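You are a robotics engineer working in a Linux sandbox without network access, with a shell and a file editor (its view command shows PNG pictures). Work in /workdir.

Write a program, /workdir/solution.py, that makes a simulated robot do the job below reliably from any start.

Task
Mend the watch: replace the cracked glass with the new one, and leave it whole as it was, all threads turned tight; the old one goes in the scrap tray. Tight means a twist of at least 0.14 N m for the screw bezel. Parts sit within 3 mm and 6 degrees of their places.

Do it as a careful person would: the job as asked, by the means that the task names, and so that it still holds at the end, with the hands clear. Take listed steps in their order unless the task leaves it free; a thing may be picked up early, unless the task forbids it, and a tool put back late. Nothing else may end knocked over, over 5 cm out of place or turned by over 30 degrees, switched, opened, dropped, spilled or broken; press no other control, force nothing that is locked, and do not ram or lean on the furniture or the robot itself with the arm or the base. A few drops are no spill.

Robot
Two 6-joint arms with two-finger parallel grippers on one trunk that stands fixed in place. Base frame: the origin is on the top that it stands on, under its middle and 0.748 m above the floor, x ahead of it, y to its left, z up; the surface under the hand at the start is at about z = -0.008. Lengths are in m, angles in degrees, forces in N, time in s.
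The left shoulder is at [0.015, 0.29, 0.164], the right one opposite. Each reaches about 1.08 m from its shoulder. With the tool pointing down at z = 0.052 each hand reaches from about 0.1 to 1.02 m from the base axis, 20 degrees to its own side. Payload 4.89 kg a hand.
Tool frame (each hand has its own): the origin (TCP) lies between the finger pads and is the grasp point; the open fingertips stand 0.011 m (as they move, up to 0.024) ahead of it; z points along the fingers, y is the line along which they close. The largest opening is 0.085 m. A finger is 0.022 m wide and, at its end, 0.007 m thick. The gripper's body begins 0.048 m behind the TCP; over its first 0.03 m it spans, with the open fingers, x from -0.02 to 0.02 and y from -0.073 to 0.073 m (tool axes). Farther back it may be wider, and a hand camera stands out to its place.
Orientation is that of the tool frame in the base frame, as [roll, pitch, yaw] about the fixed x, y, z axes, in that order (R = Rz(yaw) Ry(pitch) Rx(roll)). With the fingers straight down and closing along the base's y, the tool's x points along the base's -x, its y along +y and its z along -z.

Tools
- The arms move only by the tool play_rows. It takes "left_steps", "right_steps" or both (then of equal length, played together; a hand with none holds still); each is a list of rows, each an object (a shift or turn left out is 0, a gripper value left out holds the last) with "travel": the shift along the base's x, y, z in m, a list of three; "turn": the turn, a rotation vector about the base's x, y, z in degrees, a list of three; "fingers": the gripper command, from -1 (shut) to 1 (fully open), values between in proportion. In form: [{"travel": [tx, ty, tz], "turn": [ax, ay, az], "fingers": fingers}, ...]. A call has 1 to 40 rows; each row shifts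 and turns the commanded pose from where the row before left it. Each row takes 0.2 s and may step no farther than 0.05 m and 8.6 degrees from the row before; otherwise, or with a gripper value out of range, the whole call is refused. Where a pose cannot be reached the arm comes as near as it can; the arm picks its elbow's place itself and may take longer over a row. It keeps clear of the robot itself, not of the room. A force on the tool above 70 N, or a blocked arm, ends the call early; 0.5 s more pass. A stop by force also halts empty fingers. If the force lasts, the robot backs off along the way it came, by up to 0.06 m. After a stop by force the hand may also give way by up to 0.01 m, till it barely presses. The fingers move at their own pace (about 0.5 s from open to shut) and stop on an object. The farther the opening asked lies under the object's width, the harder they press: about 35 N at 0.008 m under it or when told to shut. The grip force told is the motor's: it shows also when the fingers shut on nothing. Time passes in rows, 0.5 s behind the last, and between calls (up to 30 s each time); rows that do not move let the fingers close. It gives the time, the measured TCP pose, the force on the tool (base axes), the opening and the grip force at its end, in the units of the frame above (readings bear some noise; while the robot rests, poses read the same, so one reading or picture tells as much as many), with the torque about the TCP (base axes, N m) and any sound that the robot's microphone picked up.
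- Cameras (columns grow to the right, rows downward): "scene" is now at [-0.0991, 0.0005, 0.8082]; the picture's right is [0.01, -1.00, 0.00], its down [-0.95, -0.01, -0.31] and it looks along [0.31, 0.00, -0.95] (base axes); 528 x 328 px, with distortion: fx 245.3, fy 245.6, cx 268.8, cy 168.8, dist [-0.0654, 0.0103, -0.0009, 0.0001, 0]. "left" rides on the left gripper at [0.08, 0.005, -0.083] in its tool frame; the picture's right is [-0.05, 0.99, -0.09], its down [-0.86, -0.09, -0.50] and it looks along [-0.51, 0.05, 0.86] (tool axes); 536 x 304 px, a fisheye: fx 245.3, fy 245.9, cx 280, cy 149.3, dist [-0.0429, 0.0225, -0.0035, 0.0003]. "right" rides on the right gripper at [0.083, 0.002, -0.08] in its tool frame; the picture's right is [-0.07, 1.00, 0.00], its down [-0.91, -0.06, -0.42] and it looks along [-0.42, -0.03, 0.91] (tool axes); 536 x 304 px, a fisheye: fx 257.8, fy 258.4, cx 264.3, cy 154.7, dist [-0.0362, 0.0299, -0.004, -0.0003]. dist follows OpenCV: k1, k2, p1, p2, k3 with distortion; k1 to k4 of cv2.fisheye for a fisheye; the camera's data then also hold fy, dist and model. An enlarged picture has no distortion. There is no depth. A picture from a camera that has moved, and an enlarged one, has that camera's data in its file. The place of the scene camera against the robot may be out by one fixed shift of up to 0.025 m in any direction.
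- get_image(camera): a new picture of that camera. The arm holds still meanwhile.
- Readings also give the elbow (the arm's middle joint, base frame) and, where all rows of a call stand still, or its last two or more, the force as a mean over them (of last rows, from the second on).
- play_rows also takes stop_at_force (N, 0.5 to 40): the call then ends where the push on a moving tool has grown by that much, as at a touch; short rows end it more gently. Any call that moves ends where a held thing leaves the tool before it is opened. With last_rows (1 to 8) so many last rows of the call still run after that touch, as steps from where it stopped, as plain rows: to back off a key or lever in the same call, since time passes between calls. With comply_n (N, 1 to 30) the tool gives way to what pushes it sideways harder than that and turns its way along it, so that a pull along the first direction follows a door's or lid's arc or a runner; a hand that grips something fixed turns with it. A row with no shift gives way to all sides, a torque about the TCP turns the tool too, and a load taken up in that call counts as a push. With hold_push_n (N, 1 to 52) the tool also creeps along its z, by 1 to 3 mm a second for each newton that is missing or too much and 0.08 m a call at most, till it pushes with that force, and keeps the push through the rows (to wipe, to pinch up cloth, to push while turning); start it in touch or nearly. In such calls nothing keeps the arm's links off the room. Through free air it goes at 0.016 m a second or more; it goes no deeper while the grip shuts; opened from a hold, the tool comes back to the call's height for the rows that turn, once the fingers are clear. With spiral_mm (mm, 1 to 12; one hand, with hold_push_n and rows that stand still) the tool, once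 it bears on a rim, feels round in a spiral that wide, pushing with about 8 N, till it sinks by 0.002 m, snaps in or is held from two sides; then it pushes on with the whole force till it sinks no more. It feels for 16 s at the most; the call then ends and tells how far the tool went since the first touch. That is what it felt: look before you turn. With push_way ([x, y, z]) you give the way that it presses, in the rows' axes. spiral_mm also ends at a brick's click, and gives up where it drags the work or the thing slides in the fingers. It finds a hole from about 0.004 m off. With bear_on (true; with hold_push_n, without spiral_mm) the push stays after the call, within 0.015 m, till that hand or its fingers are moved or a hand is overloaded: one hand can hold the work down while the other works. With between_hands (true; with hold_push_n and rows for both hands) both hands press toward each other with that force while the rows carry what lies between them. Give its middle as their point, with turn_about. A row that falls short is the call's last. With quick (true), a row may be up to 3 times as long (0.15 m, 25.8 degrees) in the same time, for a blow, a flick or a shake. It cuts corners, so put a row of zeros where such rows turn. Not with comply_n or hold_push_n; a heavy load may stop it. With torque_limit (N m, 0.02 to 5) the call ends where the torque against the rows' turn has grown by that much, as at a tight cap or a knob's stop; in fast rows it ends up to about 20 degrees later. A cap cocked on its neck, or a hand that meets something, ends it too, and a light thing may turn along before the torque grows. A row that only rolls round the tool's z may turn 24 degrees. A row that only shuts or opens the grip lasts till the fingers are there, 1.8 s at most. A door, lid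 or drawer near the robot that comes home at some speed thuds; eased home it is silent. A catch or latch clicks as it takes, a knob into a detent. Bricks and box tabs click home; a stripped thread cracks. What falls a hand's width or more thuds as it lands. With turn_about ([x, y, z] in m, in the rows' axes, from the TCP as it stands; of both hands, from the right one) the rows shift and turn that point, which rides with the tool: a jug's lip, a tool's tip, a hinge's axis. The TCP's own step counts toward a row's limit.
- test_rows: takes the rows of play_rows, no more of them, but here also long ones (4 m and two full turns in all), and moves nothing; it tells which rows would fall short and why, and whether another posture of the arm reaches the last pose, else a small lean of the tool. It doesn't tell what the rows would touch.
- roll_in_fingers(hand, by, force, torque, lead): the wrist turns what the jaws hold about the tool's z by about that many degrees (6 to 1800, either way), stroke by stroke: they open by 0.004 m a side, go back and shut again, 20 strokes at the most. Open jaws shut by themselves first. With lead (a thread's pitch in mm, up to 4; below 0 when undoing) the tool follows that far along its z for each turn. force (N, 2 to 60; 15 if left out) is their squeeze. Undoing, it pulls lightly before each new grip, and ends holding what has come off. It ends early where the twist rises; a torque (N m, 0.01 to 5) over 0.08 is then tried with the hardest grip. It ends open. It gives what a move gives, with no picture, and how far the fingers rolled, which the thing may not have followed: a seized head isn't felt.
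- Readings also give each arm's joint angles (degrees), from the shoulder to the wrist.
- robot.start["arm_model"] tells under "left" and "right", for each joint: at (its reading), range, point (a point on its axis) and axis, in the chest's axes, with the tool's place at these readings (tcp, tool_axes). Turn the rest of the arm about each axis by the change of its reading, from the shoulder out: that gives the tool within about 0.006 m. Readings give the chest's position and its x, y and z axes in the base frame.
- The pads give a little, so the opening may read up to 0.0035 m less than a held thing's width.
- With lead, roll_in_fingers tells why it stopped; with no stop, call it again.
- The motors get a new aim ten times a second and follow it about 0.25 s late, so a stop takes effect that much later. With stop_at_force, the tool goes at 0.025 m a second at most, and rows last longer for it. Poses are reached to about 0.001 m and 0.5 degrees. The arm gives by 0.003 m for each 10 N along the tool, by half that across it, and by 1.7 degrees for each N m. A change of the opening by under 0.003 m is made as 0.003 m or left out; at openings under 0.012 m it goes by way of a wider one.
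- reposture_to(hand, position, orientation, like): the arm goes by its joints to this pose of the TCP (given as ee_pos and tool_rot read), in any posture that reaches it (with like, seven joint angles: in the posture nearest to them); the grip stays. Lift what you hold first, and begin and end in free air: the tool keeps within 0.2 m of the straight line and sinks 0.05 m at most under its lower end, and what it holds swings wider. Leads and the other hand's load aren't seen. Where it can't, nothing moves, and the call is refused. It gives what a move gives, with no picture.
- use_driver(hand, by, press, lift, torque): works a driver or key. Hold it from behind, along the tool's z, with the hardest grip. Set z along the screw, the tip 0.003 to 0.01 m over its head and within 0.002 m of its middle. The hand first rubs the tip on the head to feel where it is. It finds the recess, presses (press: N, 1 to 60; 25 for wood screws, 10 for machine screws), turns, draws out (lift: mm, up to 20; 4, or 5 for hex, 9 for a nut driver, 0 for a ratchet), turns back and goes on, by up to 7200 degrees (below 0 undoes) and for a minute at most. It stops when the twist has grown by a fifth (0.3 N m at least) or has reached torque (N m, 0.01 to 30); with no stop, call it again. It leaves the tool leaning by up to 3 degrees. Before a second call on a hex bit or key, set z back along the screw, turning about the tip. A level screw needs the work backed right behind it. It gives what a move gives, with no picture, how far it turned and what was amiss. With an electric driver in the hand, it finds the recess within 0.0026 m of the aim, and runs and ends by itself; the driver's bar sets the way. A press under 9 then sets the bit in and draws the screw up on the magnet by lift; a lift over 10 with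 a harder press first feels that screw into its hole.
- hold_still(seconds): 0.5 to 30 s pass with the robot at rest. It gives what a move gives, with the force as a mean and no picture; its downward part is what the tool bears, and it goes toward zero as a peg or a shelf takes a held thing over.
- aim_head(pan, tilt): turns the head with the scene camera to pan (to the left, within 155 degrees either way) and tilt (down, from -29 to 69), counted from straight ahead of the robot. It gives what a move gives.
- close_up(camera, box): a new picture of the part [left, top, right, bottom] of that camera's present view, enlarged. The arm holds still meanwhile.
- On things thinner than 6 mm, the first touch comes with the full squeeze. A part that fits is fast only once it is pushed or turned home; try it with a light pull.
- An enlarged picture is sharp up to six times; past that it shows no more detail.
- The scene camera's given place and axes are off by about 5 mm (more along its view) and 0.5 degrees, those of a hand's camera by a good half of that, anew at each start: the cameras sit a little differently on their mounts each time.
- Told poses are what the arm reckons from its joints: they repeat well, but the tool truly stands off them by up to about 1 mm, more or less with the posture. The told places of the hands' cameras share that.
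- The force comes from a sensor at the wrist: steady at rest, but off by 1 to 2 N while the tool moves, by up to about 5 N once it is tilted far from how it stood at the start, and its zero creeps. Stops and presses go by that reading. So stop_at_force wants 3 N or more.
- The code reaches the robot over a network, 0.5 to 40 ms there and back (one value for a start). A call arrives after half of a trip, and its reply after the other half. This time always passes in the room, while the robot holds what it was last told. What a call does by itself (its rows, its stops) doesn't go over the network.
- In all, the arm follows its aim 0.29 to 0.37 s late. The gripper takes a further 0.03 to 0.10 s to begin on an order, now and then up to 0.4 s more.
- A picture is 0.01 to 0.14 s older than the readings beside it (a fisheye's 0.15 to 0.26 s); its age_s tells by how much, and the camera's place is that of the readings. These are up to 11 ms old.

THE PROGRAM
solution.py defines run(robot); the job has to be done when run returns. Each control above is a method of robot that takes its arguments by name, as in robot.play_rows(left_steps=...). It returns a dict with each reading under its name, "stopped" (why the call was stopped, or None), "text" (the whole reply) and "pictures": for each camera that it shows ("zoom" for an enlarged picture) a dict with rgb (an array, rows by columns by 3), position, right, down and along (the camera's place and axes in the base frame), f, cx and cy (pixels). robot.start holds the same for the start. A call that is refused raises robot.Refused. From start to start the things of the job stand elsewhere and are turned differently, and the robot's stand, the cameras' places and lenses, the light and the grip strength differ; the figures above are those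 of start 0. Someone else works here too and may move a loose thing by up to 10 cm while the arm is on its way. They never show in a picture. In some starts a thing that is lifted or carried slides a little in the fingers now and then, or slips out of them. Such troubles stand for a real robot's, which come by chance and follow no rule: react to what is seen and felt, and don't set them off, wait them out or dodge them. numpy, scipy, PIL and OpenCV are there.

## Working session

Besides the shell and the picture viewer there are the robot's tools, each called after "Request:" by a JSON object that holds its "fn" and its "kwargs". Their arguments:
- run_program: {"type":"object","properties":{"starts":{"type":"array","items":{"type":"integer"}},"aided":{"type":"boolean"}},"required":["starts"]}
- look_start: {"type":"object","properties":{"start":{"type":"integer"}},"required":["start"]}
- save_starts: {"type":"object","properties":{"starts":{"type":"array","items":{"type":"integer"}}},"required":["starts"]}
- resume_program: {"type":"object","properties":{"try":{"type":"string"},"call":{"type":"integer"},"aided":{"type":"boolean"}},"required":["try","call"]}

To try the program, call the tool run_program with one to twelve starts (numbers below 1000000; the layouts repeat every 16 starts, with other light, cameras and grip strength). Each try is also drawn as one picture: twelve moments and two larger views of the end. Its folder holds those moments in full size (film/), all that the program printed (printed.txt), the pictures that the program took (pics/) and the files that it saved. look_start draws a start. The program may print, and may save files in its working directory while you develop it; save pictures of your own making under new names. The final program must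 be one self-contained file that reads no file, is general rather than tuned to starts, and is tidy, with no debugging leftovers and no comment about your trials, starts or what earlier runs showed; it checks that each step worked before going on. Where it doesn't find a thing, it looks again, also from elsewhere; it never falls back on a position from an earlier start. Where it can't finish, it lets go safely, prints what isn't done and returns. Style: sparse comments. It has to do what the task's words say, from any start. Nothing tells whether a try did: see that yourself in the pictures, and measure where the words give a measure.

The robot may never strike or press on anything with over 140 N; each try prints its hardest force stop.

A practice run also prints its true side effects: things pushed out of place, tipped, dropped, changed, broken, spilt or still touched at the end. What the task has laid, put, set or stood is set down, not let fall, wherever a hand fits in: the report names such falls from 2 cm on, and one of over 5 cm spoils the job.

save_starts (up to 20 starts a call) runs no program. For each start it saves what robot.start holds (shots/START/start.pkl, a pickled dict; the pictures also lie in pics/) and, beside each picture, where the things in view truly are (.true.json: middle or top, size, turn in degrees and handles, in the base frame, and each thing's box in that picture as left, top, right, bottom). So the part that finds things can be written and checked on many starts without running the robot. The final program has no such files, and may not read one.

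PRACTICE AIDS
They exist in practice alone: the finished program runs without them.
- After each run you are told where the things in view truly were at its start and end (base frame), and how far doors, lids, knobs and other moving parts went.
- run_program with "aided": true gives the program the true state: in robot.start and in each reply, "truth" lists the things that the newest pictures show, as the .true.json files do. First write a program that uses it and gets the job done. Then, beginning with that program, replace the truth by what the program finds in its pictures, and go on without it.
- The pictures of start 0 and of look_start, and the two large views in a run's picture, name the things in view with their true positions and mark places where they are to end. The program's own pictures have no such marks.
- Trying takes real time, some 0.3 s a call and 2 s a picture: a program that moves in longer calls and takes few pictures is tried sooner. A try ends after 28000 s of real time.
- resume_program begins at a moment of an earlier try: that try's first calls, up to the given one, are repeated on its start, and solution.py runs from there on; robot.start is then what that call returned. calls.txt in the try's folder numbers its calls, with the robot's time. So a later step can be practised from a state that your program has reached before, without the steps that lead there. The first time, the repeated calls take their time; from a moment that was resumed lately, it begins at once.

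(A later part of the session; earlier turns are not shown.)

Request:
{"fn": "run_program", "kwargs": {"starts": [3,14,10,15,5,8,11,12,13,2], "aided": true}}

```text
start 3: the program ran to its end; ended at 145 s after 145 calls; force stops 0; side effects: none; picture: runs/041_start3/film.png
truly, at the start (base frame, m): new glass middle [0.274, -0.037, -0.004], turned 148.0 degrees; watch lid middle [0.165, 0.156, 0.031], turned -88.0 degrees; cracked glass middle [0.165, 0.156, 0.03], turned -88.0 degrees; scrap tray top [0.191, -0.131, -0.006], turned -82.0 degrees; leaflet middle [0.524, 0.114, 0.133], turned -73.0 degrees
truly, at the end (base frame, m): new glass middle [0.274, -0.037, -0.004], turned 148.0 degrees; sealing ring middle [0.165, 0.156, 0.029], turned -88.0 degrees; screw bezel middle [0.165, 0.156, 0.029], turned -88.0 degrees; watch lid middle [0.159, 0.191, 0.024], turned -98.0 degrees; cracked glass middle [0.165, 0.155, 0.03], turned -88.0 degrees; scrap tray top [0.191, -0.131, -0.006], turned -82.0 degrees; scrap tray middle [0.191, -0.131, -0.001], turned -82.0 degrees; leaflet middle [0.524, 0.114, 0.133], turned -73.0 degrees; white frame middle [0.3, -0.885, 0.011], turned -88.0 degrees; lens rest middle [0.408, -0.881, 0.0], turned -88.0 degrees; frame rest middle [0.298, -0.885, -0.002], turned -88.0 degrees
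lid 40 [-7 38 34] 45; nscrew_bezel
    self.turn_bezel("come off", by=-720, force=30, lead=-1.0)
    ~~~~~~~~~~~~~~~^^^^^^^^^^^^^^^^^^^^^^^^^^^^^^^^^^^^^^^^^^
  File "solution.py", line 652, in turn_bezel
    raise Slipped
<run_path>.Slipped

start 14: the program ran to its end; ended at 139 s after 140 calls; force stops 0; side effects: none; picture: runs/041_start14/film.png
truly, at the start (base frame, m): new glass middle [0.267, 0.08, -0.003], turned 27.0 degrees; watch lid middle [0.178, 0.11, 0.036], turned -83.0 degrees; cracked glass middle [0.178, 0.11, 0.034], turned -83.0 degrees; scrap tray top [0.226, -0.166, -0.005], turned -95.0 degrees; leaflet middle [0.499, 0.137, 0.129], turned -64.0 degrees; scrap tray middle [0.226, -0.166, 0.0], turned -95.0 degrees
truly, at the end (base frame, m): new glass middle [0.267, 0.08, -0.003], turned 27.0 degrees; sealing ring middle [0.178, 0.11, 0.033], turned -83.0 degrees; screw bezel middle [0.178, 0.11, 0.034], turned -83.0 degrees; watch lid middle [0.18, 0.13, 0.038], turned -92.0 degrees; cracked glass middle [0.178, 0.11, 0.034], turned -83.0 degrees; scrap tray top [0.226, -0.166, -0.005], turned -95.0 degrees; scrap tray middle [0.226, -0.166, 0.0], turned -95.0 degrees; leaflet middle [0.499, 0.137, 0.129], turned -64.0 degrees; white frame middle [0.394, -0.917, 0.011], turned -83.0 degrees; frame rest middle [0.392, -0.917, -0.002], turned -83.0 degrees; lens rest middle [0.502, -0.905, 0.0], turned -83.0 degrees
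lid 14 [ 3 20 48] 33; nscrew_bezel
    self.turn_bezel("come off", by=-720, force=30, lead=-1.0)
    ~~~~~~~~~~~~~~~^^^^^^^^^^^^^^^^^^^^^^^^^^^^^^^^^^^^^^^^^^
  File "solution.py", line 652, in turn_bezel
    raise Slipped
<run_path>.Slipped

start 10: the program ran to its end; ended at 433 s after 362 calls; force stops 0; side effects: none; picture: runs/041_start10/film.png
truly, at the start (base frame, m): new glass middle [0.194, 0.026, 0.0], turned 10.0 degrees; sealing ring middle [0.154, 0.125, 0.035], turned -92.0 degrees; watch lid middle [0.154, 0.125, 0.037], turned -92.0 degrees; cracked glass middle [0.154, 0.125, 0.036], turned -92.0 degrees; scrap tray top [0.12, -0.18, -0.001], turned -109.0 degrees; leaflet middle [0.481, 0.082, 0.135], turned -88.0 degrees
truly, at the end (base frame, m): 
lid 27 [84 -4  8] 180; bez 15 [ 1  2 62] 0; rin 20 [ 0 -1 41] 0; cra 51 [ 0 -1 42] 0; new 47 [  40 -100    6] 0;

start 15: the program ran to its end; ended at 302 s after 201 calls; force stops 0; side effects: hunter bezel is still touched; picture: runs/041_start15/film.png
truly, at the start (base frame, m): new glass middle [0.203, 0.007, -0.003], turned -141.0 degrees; sealing ring middle [0.164, 0.117, 0.03], turned -95.0 degrees; watch lid middle [0.164, 0.117, 0.032], turned -95.0 degrees; cracked glass middle [0.164, 0.117, 0.031], turned -95.0 degrees; scrap tray top [0.118, -0.126, -0.005], turned -104.0 degrees; leaflet middle [0.458, 0.074, 0.118], turned -85.0 degrees
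truly, at the end (base frame, m): new glass middle [0.203, 0.007, -0.003], turned -141.0 degrees; sealing ring middle [0.164, 0.116, 0.03], turned -95.0 degrees; screw bezel middle [0.166, 0.157, 0.021], turned 9.0 degrees; watch lid middle [0.159, 0.051, 0.009], turned 68.0 degrees; cracked glass middle [0.164, 0.116, 0.031], turned -95.0 degrees; scrap tray top [0.118, -0.126, -0.005], turned -104.0 degrees; scrap tray middle [0.118, -0.126, 0.0], turned -104.0 degrees; leaflet middle [0.458, 0.074, 0.118], turned -85.0 degrees; lens rest middle [0.278, -0.941, 0.001], turned -95.0 degrees; white frame middle [0.171, -0.932, 0.012], turned -95.0 degrees; frame rest middle [0.169, -0.932, -0.001], turned -95.0 degrees
lid 25 [ -5 -65  17] 155; bez 42 [ 3 39 29] 46; 
    ~~~~~~~~~~~~~~~~~~~~~~~~~~~~~~~~~~~~~~^^^
  File "solution.py", line 881, in _experiment
    get(); j.carry(part, j.watch)
    ~~~^^
  File "solution.py", line 670, in lift_ring
    raise Slipped
<run_path>.Slipped

start 5: the program ran to its end; ended at 145 s after 145 calls; force stops 0; side effects: none; picture: runs/041_start5/film.png
truly, at the start (base frame, m): new glass middle [0.267, 0.049, -0.001], turned 111.0 degrees; watch lid middle [0.163, 0.142, 0.034], turned -84.0 degrees; cracked glass middle [0.163, 0.142, 0.033], turned -84.0 degrees; scrap tray top [0.216, -0.125, -0.002], turned -84.0 degrees; leaflet middle [0.437, 0.209, 0.135], turned -80.0 degrees
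truly, at the end (base frame, m): new glass middle [0.267, 0.049, -0.001], turned 111.0 degrees; sealing ring middle [0.163, 0.142, 0.032], turned -84.0 degrees; screw bezel middle [0.163, 0.142, 0.032], turned -84.0 degrees; watch lid middle [0.169, 0.175, 0.028], turned -79.0 degrees; cracked glass middle [0.163, 0.142, 0.033], turned -84.0 degrees; scrap tray top [0.216, -0.125, -0.002], turned -84.0 degrees; leaflet middle [0.437, 0.209, 0.135], turned -80.0 degrees; scrap tray middle [0.216, -0.125, 0.002], turned -84.0 degrees; white frame middle [0.363, -0.887, 0.015], turned -84.0 degrees; frame rest middle [0.361, -0.887, 0.002], turned -84.0 degrees; lens rest middle [0.471, -0.877, 0.004], turned -84.0 degrees
lid 20 [ 7 34 34] 47; nscrew_bezel
    self.turn_bezel("come off", by=-720, force=30, lead=-1.0)
    ~~~~~~~~~~~~~~~^^^^^^^^^^^^^^^^^^^^^^^^^^^^^^^^^^^^^^^^^^
  File "solution.py", line 652, in turn_bezel
    raise Slipped
<run_path>.Slipped

start 8: the program ran to its end; ended at 408 s after 338 calls; force stops 0; side effects: none; picture: runs/041_start8/film.png
truly, at the start (base frame, m): new glass middle [0.137, 0.003, -0.001], turned 32.0 degrees; watch lid middle [0.136, 0.148, 0.038], turned -84.0 degrees; cracked glass middle [0.136, 0.148, 0.037], turned -84.0 degrees; scrap tray top [0.178, -0.148, -0.002], turned -93.0 degrees; leaflet middle [0.416, 0.049, 0.116], turned -69.0 degrees
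truly, at the end (base frame, m): 
lid 33 [-127   -9    8] 180; bez 51 [ 17 -35  63] 0; rin 34 [ 0  0 42] 0; cra 12 [ 0  0 44] 0; new 43 [   1 -145    6] 0;

start 11: the program ran to its end; ended at 157 s after 148 calls; force stops 0; side effects: none; picture: runs/041_start11/film.png
truly, at the start (base frame, m): new glass middle [0.257, 0.044, 0.004], turned 126.0 degrees; sealing ring middle [0.204, -0.07, 0.036], turned 97.0 degrees; watch lid middle [0.204, -0.07, 0.038], turned 97.0 degrees; cracked glass middle [0.204, -0.07, 0.037], turned 97.0 degrees; scrap tray top [0.163, 0.232, 0.002], turned 91.0 degrees
truly, at the end (base frame, m): new glass middle [0.257, 0.044, 0.004], turned 126.0 degrees; sealing ring middle [0.204, -0.07, 0.036], turned 97.0 degrees; screw bezel middle [0.204, -0.07, 0.036], turned 97.0 degrees; watch lid middle [0.203, -0.105, 0.031], turned 101.0 degrees; cracked glass middle [0.204, -0.07, 0.037], turned 97.0 degrees; scrap tray top [0.163, 0.232, 0.002], turned 91.0 degrees; scrap tray middle [0.163, 0.232, 0.008], turned 91.0 degrees; leaflet middle [-0.171, -0.037, 0.129], turned 95.0 degrees
lid 23 [ -1 -34  33] 47; nscrew_bezel
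    self.turn_bezel("come off", by=-720, force=30, lead=-1.0)
    ~~~~~~~~~~~~~~~^^^^^^^^^^^^^^^^^^^^^^^^^^^^^^^^^^^^^^^^^^
  File "solution.py", line 652, in turn_bezel
    raise Slipped
<run_path>.Slipped

start 12: the program ran to its end; ended at 419 s after 338 calls; force stops 0; side effects: none; picture: runs/041_start12/film.png
truly, at the start (base frame, m): new glass middle [0.262, -0.004, 0.005], turned 3.0 degrees; watch lid middle [0.167, 0.115, 0.041], turned -94.0 degrees; cracked glass middle [0.167, 0.115, 0.039], turned -94.0 degrees; scrap tray top [0.168, -0.169, 0.004], turned -103.0 degrees; leaflet middle [0.454, 0.018, 0.123], turned -78.0 degrees
truly, at the end (base frame, m): new glass middle [0.184, 0.15, 0.028], turned -4.0 degrees; sealing ring middle [0.104, 0.12, 0.011], turned -40.0 degrees; screw bezel middle [0.216, 0.097, 0.02], turned -167.0 degrees; watch lid middle [0.084, 0.147, 0.007], turned -150.0 degrees; cracked glass middle [0.199, 0.056, 0.011], turned -103.0 degrees; scrap tray top [0.168, -0.169, 0.004], turned -103.0 degrees; leaflet middle [0.454, 0.018, 0.123], turned -78.0 degrees; scrap tray middle [0.168, -0.169, 0.009], turned -103.0 degrees; lens rest middle [0.306, -0.94, 0.009], turned -94.0 degrees; white frame middle [0.198, -0.933, 0.02], turned -94.0 degrees; frame rest middle [0.196, -0.933, 0.007], turned -94.0 degrees
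lid 51 [-82  31   7] 180; bez 19 [ 50 -18  20] 44; rin 51 [-62   4  11] 157; cra 15 [ 33 -60  11] 16; new 46 [18 34 28] 43;

start 13: the program ran to its end; ended at 142 s after 140 calls; force stops 0; side effects: none; picture: runs/041_start13/film.png
truly, at the start (base frame, m): new glass middle [0.048, -0.165, 0.001], turned -107.0 degrees; sealing ring middle [0.159, 0.021, 0.034], turned -95.0 degrees; watch lid middle [0.159, 0.021, 0.036], turned -95.0 degrees; cracked glass middle [0.159, 0.021, 0.035], turned -95.0 degrees; scrap tray top [0.213, -0.192, -0.001], turned -17.0 degrees; leaflet middle [0.469, -0.042, 0.125], turned -102.0 degrees
truly, at the end (base frame, m): new glass middle [0.048, -0.165, 0.001], turned -107.0 degrees; sealing ring middle [0.159, 0.021, 0.034], turned -95.0 degrees; screw bezel middle [0.159, 0.021, 0.034], turned -95.0 degrees; watch lid middle [0.175, -0.009, 0.03], turned -134.0 degrees; cracked glass middle [0.159, 0.021, 0.035], turned -95.0 degrees; scrap tray top [0.213, -0.192, -0.001], turned -17.0 degrees; scrap tray middle [0.213, -0.192, 0.004], turned -17.0 degrees; leaflet middle [0.469, -0.042, 0.125], turned -102.0 degrees; lens rest middle [0.274, -1.037, 0.005], turned -95.0 degrees
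lid 17 [ 16 -32  34] 46; nscrew_bezel
    self.turn_bezel("come off", by=-720, force=30, lead=-1.0)
    ~~~~~~~~~~~~~~~^^^^^^^^^^^^^^^^^^^^^^^^^^^^^^^^^^^^^^^^^^
  File "solution.py", line 652, in turn_bezel
    raise Slipped
<run_path>.Slipped

start 2: the program ran to its end; ended at 411 s after 338 calls; force stops 0; side effects: none; picture: runs/041_start2/film.png
truly, at the start (base frame, m): new glass middle [0.11, -0.012, 0.005], turned 168.0 degrees; sealing ring middle [0.164, 0.111, 0.038], turned -88.0 degrees; watch lid middle [0.164, 0.111, 0.04], turned -88.0 degrees; cracked glass middle [0.164, 0.111, 0.039], turned -88.0 degrees; scrap tray top [0.184, -0.187, 0.003], turned -105.0 degrees; leaflet middle [0.432, 0.18, 0.138], turned -105.0 degrees
truly, at the end (base frame, m): new glass middle [0.073, 0.131, 0.005], turned -14.0 degrees; sealing ring middle [0.138, 0.065, 0.014], turned -68.0 degrees; screw bezel middle [0.161, 0.176, 0.013], turned 14.0 degrees; watch lid middle [0.216, 0.076, 0.017], turned 26.0 degrees; cracked glass middle [0.199, 0.146, 0.02], turned -81.0 degrees; scrap tray top [0.184, -0.187, 0.003], turned -105.0 degrees; leaflet middle [0.432, 0.18, 0.138], turned -105.0 degrees; scrap tray middle [0.184, -0.187, 0.009], turned -105.0 degrees; white frame middle [0.296, -0.929, 0.019], turned -88.0 degrees; lens rest middle [0.404, -0.926, 0.009], turned -88.0 degrees; frame rest middle [0.294, -0.93, 0.006], turned -88.0 degrees
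lid 21 [ 52 -35  18] 154; bez 59 [-3 65 14] 22; rin 56 [-26 -46  15] 34; cra 21 [35 35 21] 55; new 45 [-91  20   6] 180;
```

```bash
cd /workdir && ls && wc -l main.py && sed -n 1,420p main.py
```

```text
devtail.py
dl.py
ed.py
exp.py
exp_lib.py
lib0.py
main.py
main_v1.py
mk.py
mont.py
pics
reachplot.py
room.py
runs
shots
solution.py
start0
t1.py
t2.py
t3.py
t4.py
t5.py
t6.py
t7.py
v0.py
806 main.py
"""Replace the cracked glass of a pocket watch that is held in a vice."""
from collections import namedtuple

import cv2
import numpy as np
from scipy import ndimage
from scipy.optimize import least_squares
from scipy.spatial.transform import Rotation

# Sizes are in lid diameters. seat: height of the part's foot on the watch, over the bench;
# outline, marks: circles (radius, height); bite: fingertips over the foot, in m.
Part = namedtuple("Part", "name width height seat outline marks bite")
LID = Part("lid", 1.0, 0.248, 0.625, ((0.5, 0.0), (0.5, 0.245)), ((0.292, 0.248), (0.335, 0.248)), 0.003)
BEZEL = Part("bezel", 0.903, 0.17, 0.625, ((0.452, 0.0), (0.452, 0.165)), ((0.37, 0.17),), 0.0025)
RING = Part("ring", 0.803, 0.104, 0.653, ((0.402, 0.0), (0.402, 0.104)), ((0.373, 0.104),), 0.0006)
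GLASS = Part("new glass", 0.718, 0.2, 0.622, ((0.395, 0.0), (0.395, 0.03), (0.359, 0.165), (0.325, 0.2)), (), 0.0033)
OLD_GLASS = GLASS._replace(name="cracked glass")
WATCH_HEIGHT = LID.seat + LID.height
ENAMEL_RADIUS = 0.313

UP = np.array([0.0, 0.0, 1.0])
ANGLES = np.linspace(0, 2 * np.pi, 72, endpoint=False)
RAYS = np.stack([np.cos(ANGLES), np.sin(ANGLES), 0 * ANGLES], -1)
FULLY_OPEN = 0.085
TIGHT = 0.2
TRAY_RIM = 0.018


class Stuck(Exception):
    """The job cannot go on."""


class Slipped(Exception):
    """The part is no longer in the fingers."""


def at(xy, z):
    return np.array([xy[0], xy[1], z], float)


def pointing_down(yaw):
    return Rotation.from_euler("xyz", [180, 0, yaw], degrees=True)


def tip_length(opening):
    """How far the fingertips stand ahead of the TCP; they swing on an arc."""
    return np.sqrt(0.0567 ** 2 - (opening / 2 - 0.0055) ** 2) - 0.032


# ---------------------------------------------------------------- seeing

def project(pic, points):
    rel = np.asarray(points, float) - pic["position"]
    x, y, z = rel @ pic["right"], rel @ pic["down"], rel @ pic["along"]
    if pic.get("model") == "fisheye":
        r = np.hypot(x, y) + 1e-12
        angle = np.arctan2(r, z)
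        scale = angle * np.polyval([*pic["dist"][::-1], 1], angle ** 2) / r
    else:
        scale = 1 / np.maximum(z, 1e-6)
    return np.stack([pic["f"] * x * scale + pic["cx"], pic.get("fy", pic["f"]) * y * scale + pic["cy"]], -1)


def sample(pic, points, blur=0.6):
    """Colours at a two-dimensional array of points; black outside the picture."""
    uv = project(pic, points).astype(np.float32)
    rgb = cv2.GaussianBlur(np.asarray(pic["rgb"], np.float32), (0, 0), blur)
    return cv2.remap(rgb, uv[..., 0], uv[..., 1], cv2.INTER_LINEAR)


def level_grid(centre, half_x, half_y, cell):
    nx, ny = round(half_x / cell), round(half_y / cell)
    x, y = np.mgrid[-nx:nx + 1, -ny:ny + 1] * cell
    return np.stack([x, y, 0 * x], -1) + centre


def tones(rgb):
    """Redness, blueness and brightness, on a log scale."""
    log = np.log(rgb + 8)
    return np.stack([log[..., 0] - log[..., 1], log[..., 2] - log[..., 1], log.mean(-1)], -1)


def ring_mean(image, radius):
    n = int(radius + 3)
    kernel = np.exp(-(np.hypot(*np.mgrid[-n:n + 1, -n:n + 1]) - radius) ** 2)
    return cv2.filter2D(image.astype(np.float32), -1, kernel / kernel.sum(), borderType=cv2.BORDER_CONSTANT)


class Bench:
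    """Plan view of the mat and what lies on it, from one picture."""
    CELL = 0.002

    def __init__(self, pic, z):
        self.eye = np.asarray(pic["position"], float)
        self.points = level_grid([0.18, 0, z], 0.27, 0.4, self.CELL)
        rgb = sample(pic, self.points)
        self.seen = ndimage.binary_erosion(rgb.max(-1) > 0, iterations=2)
        tone = cv2.GaussianBlur(tones(rgb), (0, 0), 0.7)
        middle = self.seen & (np.abs(self.points[..., 0] - 0.2) < 0.13) & (np.abs(self.points[..., 1]) < 0.3)
        middle &= tone[..., 2] > np.percentile(tone[middle, 2], 80) - 0.7
        self.tone = tone - np.median(tone[middle], 0)
        for limit in (0.08, 0.06):
            plain = self.plain(limit).astype(np.float32)[..., None]
            drift = cv2.GaussianBlur(self.tone * plain, (0, 0), 12)
            self.tone -= drift / (cv2.GaussianBlur(plain, (0, 0), 12)[..., None] + 0.02)
        self.mat = ~ndimage.binary_opening(~self.plain(0.075), np.ones((2, 2)))

    def plain(self, limit):
        return self.seen & (np.hypot(self.tone[..., 0], self.tone[..., 1]) < limit) & (self.tone[..., 2] > -0.6)

    def around(self, image, radius):
        return ring_mean(image, radius / self.CELL)

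    def peak(self, score, height):
        """The best place, for a thing that shows at this height over the bench."""
        cell = np.unravel_index(score.argmax(), score.shape)
        point = self.points[cell]
        return (point + (self.eye - point) * height / (self.eye[2] - point[2]))[:2], score[cell]

    def watch(self):
        warmth = self.tone[..., 0] - self.tone[..., 1]
        gold = (warmth > 0.2) | ((self.tone[..., 2] > 0.3) & (warmth > -0.1))
        steel = (self.tone[..., 1] > 0.15) & (self.tone[..., 2] < 0)
        score = (self.around(gold, 0.026) * self.around(~gold & ~self.mat, 0.008)
                 * np.minimum(self.around(steel, 0.05), 0.3) / 0.3 * self.around(self.mat, 0.095) ** 2)
        place, score = self.peak(score, 0.05)
        return place if score > 0.15 else None

    def tray(self):
        """The red tray's middle, the yaw at which the fingers close along it, and its length plus width."""
        labels, _ = ndimage.label(ndimage.binary_opening(self.seen & (self.tone[..., 0] > 0.45), np.ones((4, 4))))
        for label in np.flatnonzero(np.bincount(labels.ravel())[1:] * self.CELL ** 2 > 0.004) + 1:
            blob = labels == label
            middle, sides, angle = cv2.minAreaRect(self.points[blob][:, :2].astype(np.float32))
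            border = ndimage.binary_dilation(blob, iterations=6) & ~ndimage.binary_dilation(blob, iterations=3)
            if 0.05 < min(sides) and max(sides) < 0.15 and self.mat[border].mean() > 0.3:
                return np.array(middle), angle + 90 * (sides[0] > sides[1]), sum(sides)
        return None

    def part(self, part, size):
        radius = part.outline[0][0] * size
        red, blue, bright = np.moveaxis(self.tone, -1, 0)
        thing = self.seen & ~self.mat
        if part == RING:
            wall, middle = red - blue > 0.12, self.mat
        elif part == BEZEL:
            wall, middle = thing & (red - blue < 0.12), self.mat
        elif part == LID:
            wall, middle = thing & (red > 0.08), thing
        else:
            wall = middle = thing & (blue - red > 0.04) & (bright > -0.4)
        score = self.around(wall, 0.87 * radius) * self.around(middle, 0.55 * radius) * self.around(self.mat, radius + 0.008)
        place, score = self.peak(score, part.height * size / 2)
        return place if score > 0.45 else None


class Room:
    """Clearance on the bench, for choosing where and how to bring the fingers down."""

    def __init__(self, views):
        self.points = views[0].points[..., :2]
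        mat = np.any([view.mat for view in views], 0)
        labels, _ = ndimage.label(~mat)
        self.low = self.distance(~mat)
        self.tall = self.distance(labels == labels[0, 0])

    @staticmethod
    def distance(taken):
        return (ndimage.distance_transform_edt(~taken) - ndimage.distance_transform_edt(taken)) * Bench.CELL

    def lookup(self, field, points):
        cells = np.moveaxis((points - self.points[0, 0]) / Bench.CELL, -1, 0)
        return ndimage.map_coordinates(field, cells, order=1, mode="nearest").min(-1)

    def occupy(self, xy, radius):
        self.low = np.minimum(self.low, np.linalg.norm(self.points - xy, axis=-1) - radius)

    def for_hand(self, xy, yaw, opening, watch):
        axes = pointing_down(yaw).as_matrix()[:2, :2].T
        xy = np.asarray(xy)[..., None, :]
        pads = np.array([(x, side * (opening / 2 + y)) for x in (-0.011, 0, 0.011) for y in (0.004, 0.013) for side in (-1, 1)])
        knuckles = xy + np.array([(0, 0.06), (0, -0.06)]) @ axes
        camera = xy + np.array([(0.055, 0)]) @ axes
        return np.minimum.reduce([self.lookup(self.low, xy + pads @ axes), self.lookup(self.tall, camera),
                                  self.lookup(self.tall, knuckles), np.linalg.norm(knuckles - watch, axis=-1).min(-1) - 0.03])


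def fit_enamel(pic, guess, reach):
    """Centre and radius of the lid's blue ring, as it shows in the level plane through guess."""
    cell = 0.0004
    points = level_grid(guess, reach + 0.026, reach + 0.026, cell)
    tone = tones(sample(pic, points, 1.2))
    blue = np.clip(tone[..., 1] - tone[..., 0], -0.4, 0.5)
    near = np.linalg.norm(points - guess, axis=-1) < reach
    radii = np.arange(0.014, 0.022, cell)
    scores = []
    for radius in radii:
        inside, band, outside = (ring_mean(blue, k * radius / cell) for k in (0.89, 1, 1.14))
        scores.append(near * (band - np.maximum(inside, outside)))
    best = np.unravel_index(np.argmax(scores), np.shape(scores))
    if np.max(scores) < 0.1:
        return None
    centre, radius = points[best[1:]], radii[best[0]]
    across = np.linspace(0.89, 1.11, 49)
    for _ in range(2):
        slope = np.gradient(sample(pic, centre + RAYS[:, None] * radius * across[:, None], 1.2)[..., 0], axis=1)
        edges = [np.maximum(sign * slope, 0) ** 3 * (sign * (across - 1) > 0) + 1e-9 for sign in (-1, 1)]
        found = radius * np.mean([edge @ across / edge.sum(1) for edge in edges], 0)
        fit = least_squares(lambda v: RAYS[:, :2] @ v[:2] + v[2] - 1e3 * found, [0, 0, 1e3 * radius], loss="cauchy", f_scale=0.1)
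        centre, radius = centre + at(fit.x / 1e3, 0), fit.x[2] / 1e3
    return (centre, radius) if np.median(np.abs(fit.fun)) < 0.12 else None


def fit_part(pic, part, size, guess, reach):
    """Match the part's edges, its foot at the height of guess. Gives the foot's middle and a score up to 1."""
    cell = 0.00025
    eye = pic["position"] - guess

    def circle(radius, height):
        scale = eye[2] / (eye[2] - height * size)
        return (1 - scale) * eye[:2] + scale * radius * size * RAYS[:, :2]

    circles = np.array([circle(*c) for c in part.outline])
    outline = circles[(circles * RAYS[:, :2]).sum(-1).argmax(0), np.arange(len(RAYS))]
    curves = [outline] + [circle(*c) for c in part.marks]
    half = np.abs(outline).max() + reach + 0.002
    tone = tones(sample(pic, level_grid(guess, half, half, cell))) * np.float32([1, 1, 0.5])
    gx, gy = np.gradient(cv2.GaussianBlur(tone, (0, 0), 2.0), axis=(0, 1))
    n, middle = round(reach / cell), len(tone) // 2
    score = np.zeros((2 * n + 1, 2 * n + 1), np.float32)
    for curve in curves:
        for (i, j), (c, s, _) in zip(np.rint(curve / cell).astype(int) + middle, RAYS.astype(np.float32)):
            window = np.s_[i - n:i + n + 1, j - n:j + n + 1]
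            across = np.linalg.norm(gx[window] * c + gy[window] * s, axis=-1)
            along = np.linalg.norm(gx[window] * s - gy[window] * c, axis=-1)
            score += (across - along) / (across + along + 0.01)
    score = cv2.GaussianBlur(score, (0, 0), 1.0) / (len(curves) * len(RAYS))
    best = np.unravel_index(score.argmax(), score.shape)
    return guess + at((np.array(best) - n) * cell * (1 - part.height * size / 2 / eye[2]), 0), score[best]


def crack_shift(before, after, face):
    """How far the cracks have moved between two pictures, in the level plane through face."""
    cell, reach = 0.00025, 0.012
    dark = [cv2.morphologyEx(tones(sample(pic, level_grid(face, half, half, cell), 1.5))[..., 2], cv2.MORPH_BLACKHAT, np.ones((11, 11)))
            for pic, half in ((after, 0.008 + reach), (before, 0.008))]
    match = cv2.matchTemplate(*(cv2.GaussianBlur(image, (0, 0), 2) for image in dark), cv2.TM_CCOEFF_NORMED)
    _, best, _, where = cv2.minMaxLoc(match)
    return np.linalg.norm(np.array(where) * cell - reach) if best > 0.4 else np.inf


# ---------------------------------------------------------------- moving

class Hand:
    def __init__(self, robot, name, readings):
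        self.robot, self.name, self.readings = robot, name, readings
        self.side = 1 if name == "left" else -1
        self.held, self.snaps = None, 0
        self.camera_shift, self.camera_turn = np.zeros(3), np.zeros(3)
        self.lens = None
        self.sync()

    def call(self, control, **arguments):
        reply = getattr(self.robot, control)(**arguments)
        self.readings.update(reply)
        self.snaps += any(line.startswith("heard") and "snap" in line for line in reply["text"].splitlines())
        return reply

    def reading(self, key):
        return np.array(self.readings[f"{self.name}_{key}"], float)

    @property
    def pos(self):
        return self.reading("ee_pos")

    @property
    def rot(self):
        return Rotation.from_euler("xyz", self.reading("tool_rot"), degrees=True)

    @property
    def opening(self):
        return float(self.reading("opening"))

    def sync(self):
        """Take the measured pose for the commanded one; the yaw is counted through, as the wrist turns."""
        joints, yaw = self.reading("joint angles"), self.reading("tool_rot")[2]
        rough = self.side * (180 + joints[-1] - joints[0])
        self.aim, self.yaw = self.pos, yaw + 360 * round((rough - yaw) / 360)
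        self.lean = (self.rot * pointing_down(self.yaw).inv()).as_rotvec()

    def rows(self, way, step):
        """Rows through a list of (position, yaw)."""
        rows, here, yaw, lean = [], self.aim, self.yaw, self.lean
        for there, to_yaw in way:
            n = int(max(np.linalg.norm(there - here) / step, (abs(to_yaw - yaw) + np.degrees(np.linalg.norm(lean))) / 8)) + 1
            poses = [Rotation.from_rotvec(lean * (1 - k)) * pointing_down(yaw + (to_yaw - yaw) * k) for k in np.linspace(0, 1, n + 1)]
            shifts = np.diff(np.linspace(here, there, n + 1).round(4), axis=0)
            rows += [{"travel": shift.tolist(), "turn": (b * a.inv()).as_rotvec(degrees=True).tolist()}
                     for shift, a, b in zip(shifts, poses, poses[1:])]
            here, yaw, lean = there, to_yaw, np.zeros(3)
        return rows

    def play(self, rows, **options):
        return self.call("play_rows", **{f"{self.name}_steps": rows}, **options)

    def follow(self, way, step=0.04, **options):
        """Gives why the move was stopped, or None."""
        rows = self.rows(way, step)
        for first in range(0, len(rows), 40):
            stopped = self.play(rows[first:first + 40], **options)["stopped"]
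            if stopped:
                break
        (self.aim, self.yaw), self.lean = way[-1], np.zeros(3)
        if stopped or np.linalg.norm(self.pos - self.aim) > 0.003:
            self.sync()
        self.check_hold()
        return stopped

    def go(self, position, yaw=None, step=0.04):
        position, yaw = np.array(position, float), self.yaw if yaw is None else yaw
        for _ in range(3):
            stopped = self.follow([(position, yaw)], step)
            self.aim = self.pos + np.clip(self.aim - self.pos, -0.0007, 0.0007)
            if np.linalg.norm(self.pos - position) < 0.002:
                return
            if stopped and "left the tool" not in stopped:
                break
        if np.linalg.norm(self.pos - position) > 0.004:
            raise Stuck(f"the {self.name} hand did not get to {position.round(3)} ({stopped or 'out of reach'})")

    def to_height(self, z, step=0.02):
        self.go(at(self.aim, z), step=step)

    def reaches(self, way):
        rows, here, yaw = [], self.aim, self.yaw
        for there, to_yaw in way:
            n = int(abs(to_yaw - yaw) / 90) + 1
            rows += [{"travel": ((there - here) / n).tolist(), "turn": [0.0, 0.0, float(to_yaw - yaw) / n]}] * n
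            here, yaw = there, to_yaw
        return "every row is in reach" in self.robot.test_rows(**{f"{self.name}_steps": rows})["text"]

    def feel_down(self, lowest, force=4.0):
        """Sink until something is touched; tells whether it was."""
        return bool(self.follow([(at(self.aim, lowest), self.yaw)], 0.001, stop_at_force=force))

    def press(self, force):
        """Push down, giving way to the side, and ease off again. Gives the height reached."""
        self.play([{}] * 12, hold_push_n=force, comply_n=max(1, force / 8))
        self.sync()
        self.check_hold()
        low = self.pos[2]
        self.play([{"travel": [0, 0, 0.00018 * force]}] * 2)
        self.sync()
        return low

    def fingers(self, opening):
        self.play([{"fingers": float(np.clip(2 * opening / FULLY_OPEN - 1, -1, 1))}])

    def grip(self, width, squeeze):
        self.fingers(width - squeeze)
        if abs(self.opening - width) < 0.002:
            self.held = self.opening
        return self.held is not None

    def release(self, gap=0.012):
        width, self.held = self.held or self.opening, None
        self.fingers(width + gap)

    def check_hold(self):
        if self.held and self.opening < self.held - 0.0025:
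            self.held = None
            raise Slipped

    def look(self, point=None, radius=None):
        """A picture from the hand's camera, enlarged round the point if one is given."""
        self.call("hold_still", seconds=0.5)
        rot, axes = self.rot, ("right", "down", "along")
        if point is None or self.lens is None:
            pic = self.robot.get_image(camera=self.name)["pictures"][self.name]
            self.lens = dict(pic, position=rot.inv().apply(pic["position"] - self.pos), **{a: rot.inv().apply(pic[a]) for a in axes})
        if point is not None:
            local = rot.inv().apply(point - self.pos) - self.camera_shift
            limits = np.array(self.lens["rgb"].shape[1::-1])
            half = min(self.lens["f"] * radius / np.linalg.norm(local - self.lens["position"]), limits.min() / 2)
            middle = np.clip(project(self.lens, local), half, limits - half)
            box = [int(v) for v in (*(middle - half), *(middle + half))]
            pic = self.robot.close_up(camera=self.name, box=box)["pictures"]["zoom"]
        turn = Rotation.from_rotvec(rot.apply(self.camera_turn))
        return dict(pic, position=pic["position"] + rot.apply(self.camera_shift), **{a: turn.apply(pic[a]) for a in axes})

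    def withdraw(self):
        self.to_height(max(self.aim[2], 0.38), 0.045)
        if abs(self.yaw) < 100:
            self.go([0.45, self.side * 0.35, 0.38], self.side * 100, 0.048)
        self.go([0.35, self.side * 0.82, 0.38], self.side * 170, 0.048)

    def enter(self):
        self.go([0.45, self.side * 0.35, 0.38], self.side * 100, 0.048)
        self.go([0.22, 0, 0.38], 0, 0.048)


# ---------------------------------------------------------------- the job

class Repair:
    LOOKOUTS = (((0.22, 0), 0.28, 0), ((0.2, 0.1), 0.2, 0), ((0.2, -0.1), 0.2, 0), ((0.22, 0), 0.28, 90), ((0.24, 0), 0.28, 170))

    def __init__(self, robot):
        self.robot = robot
        readings = dict(robot.start)
        self.hand, self.spare = Hand(robot, "left", readings), Hand(robot, "right", readings)
        self.bench_z, self.top = -0.005, 0.05
        self.watch = self.size = self.room = None
        self.places, self.levels = {}, {}

    # geometry and getting about

    @property
    def hover(self):
        return self.top + 0.04
```

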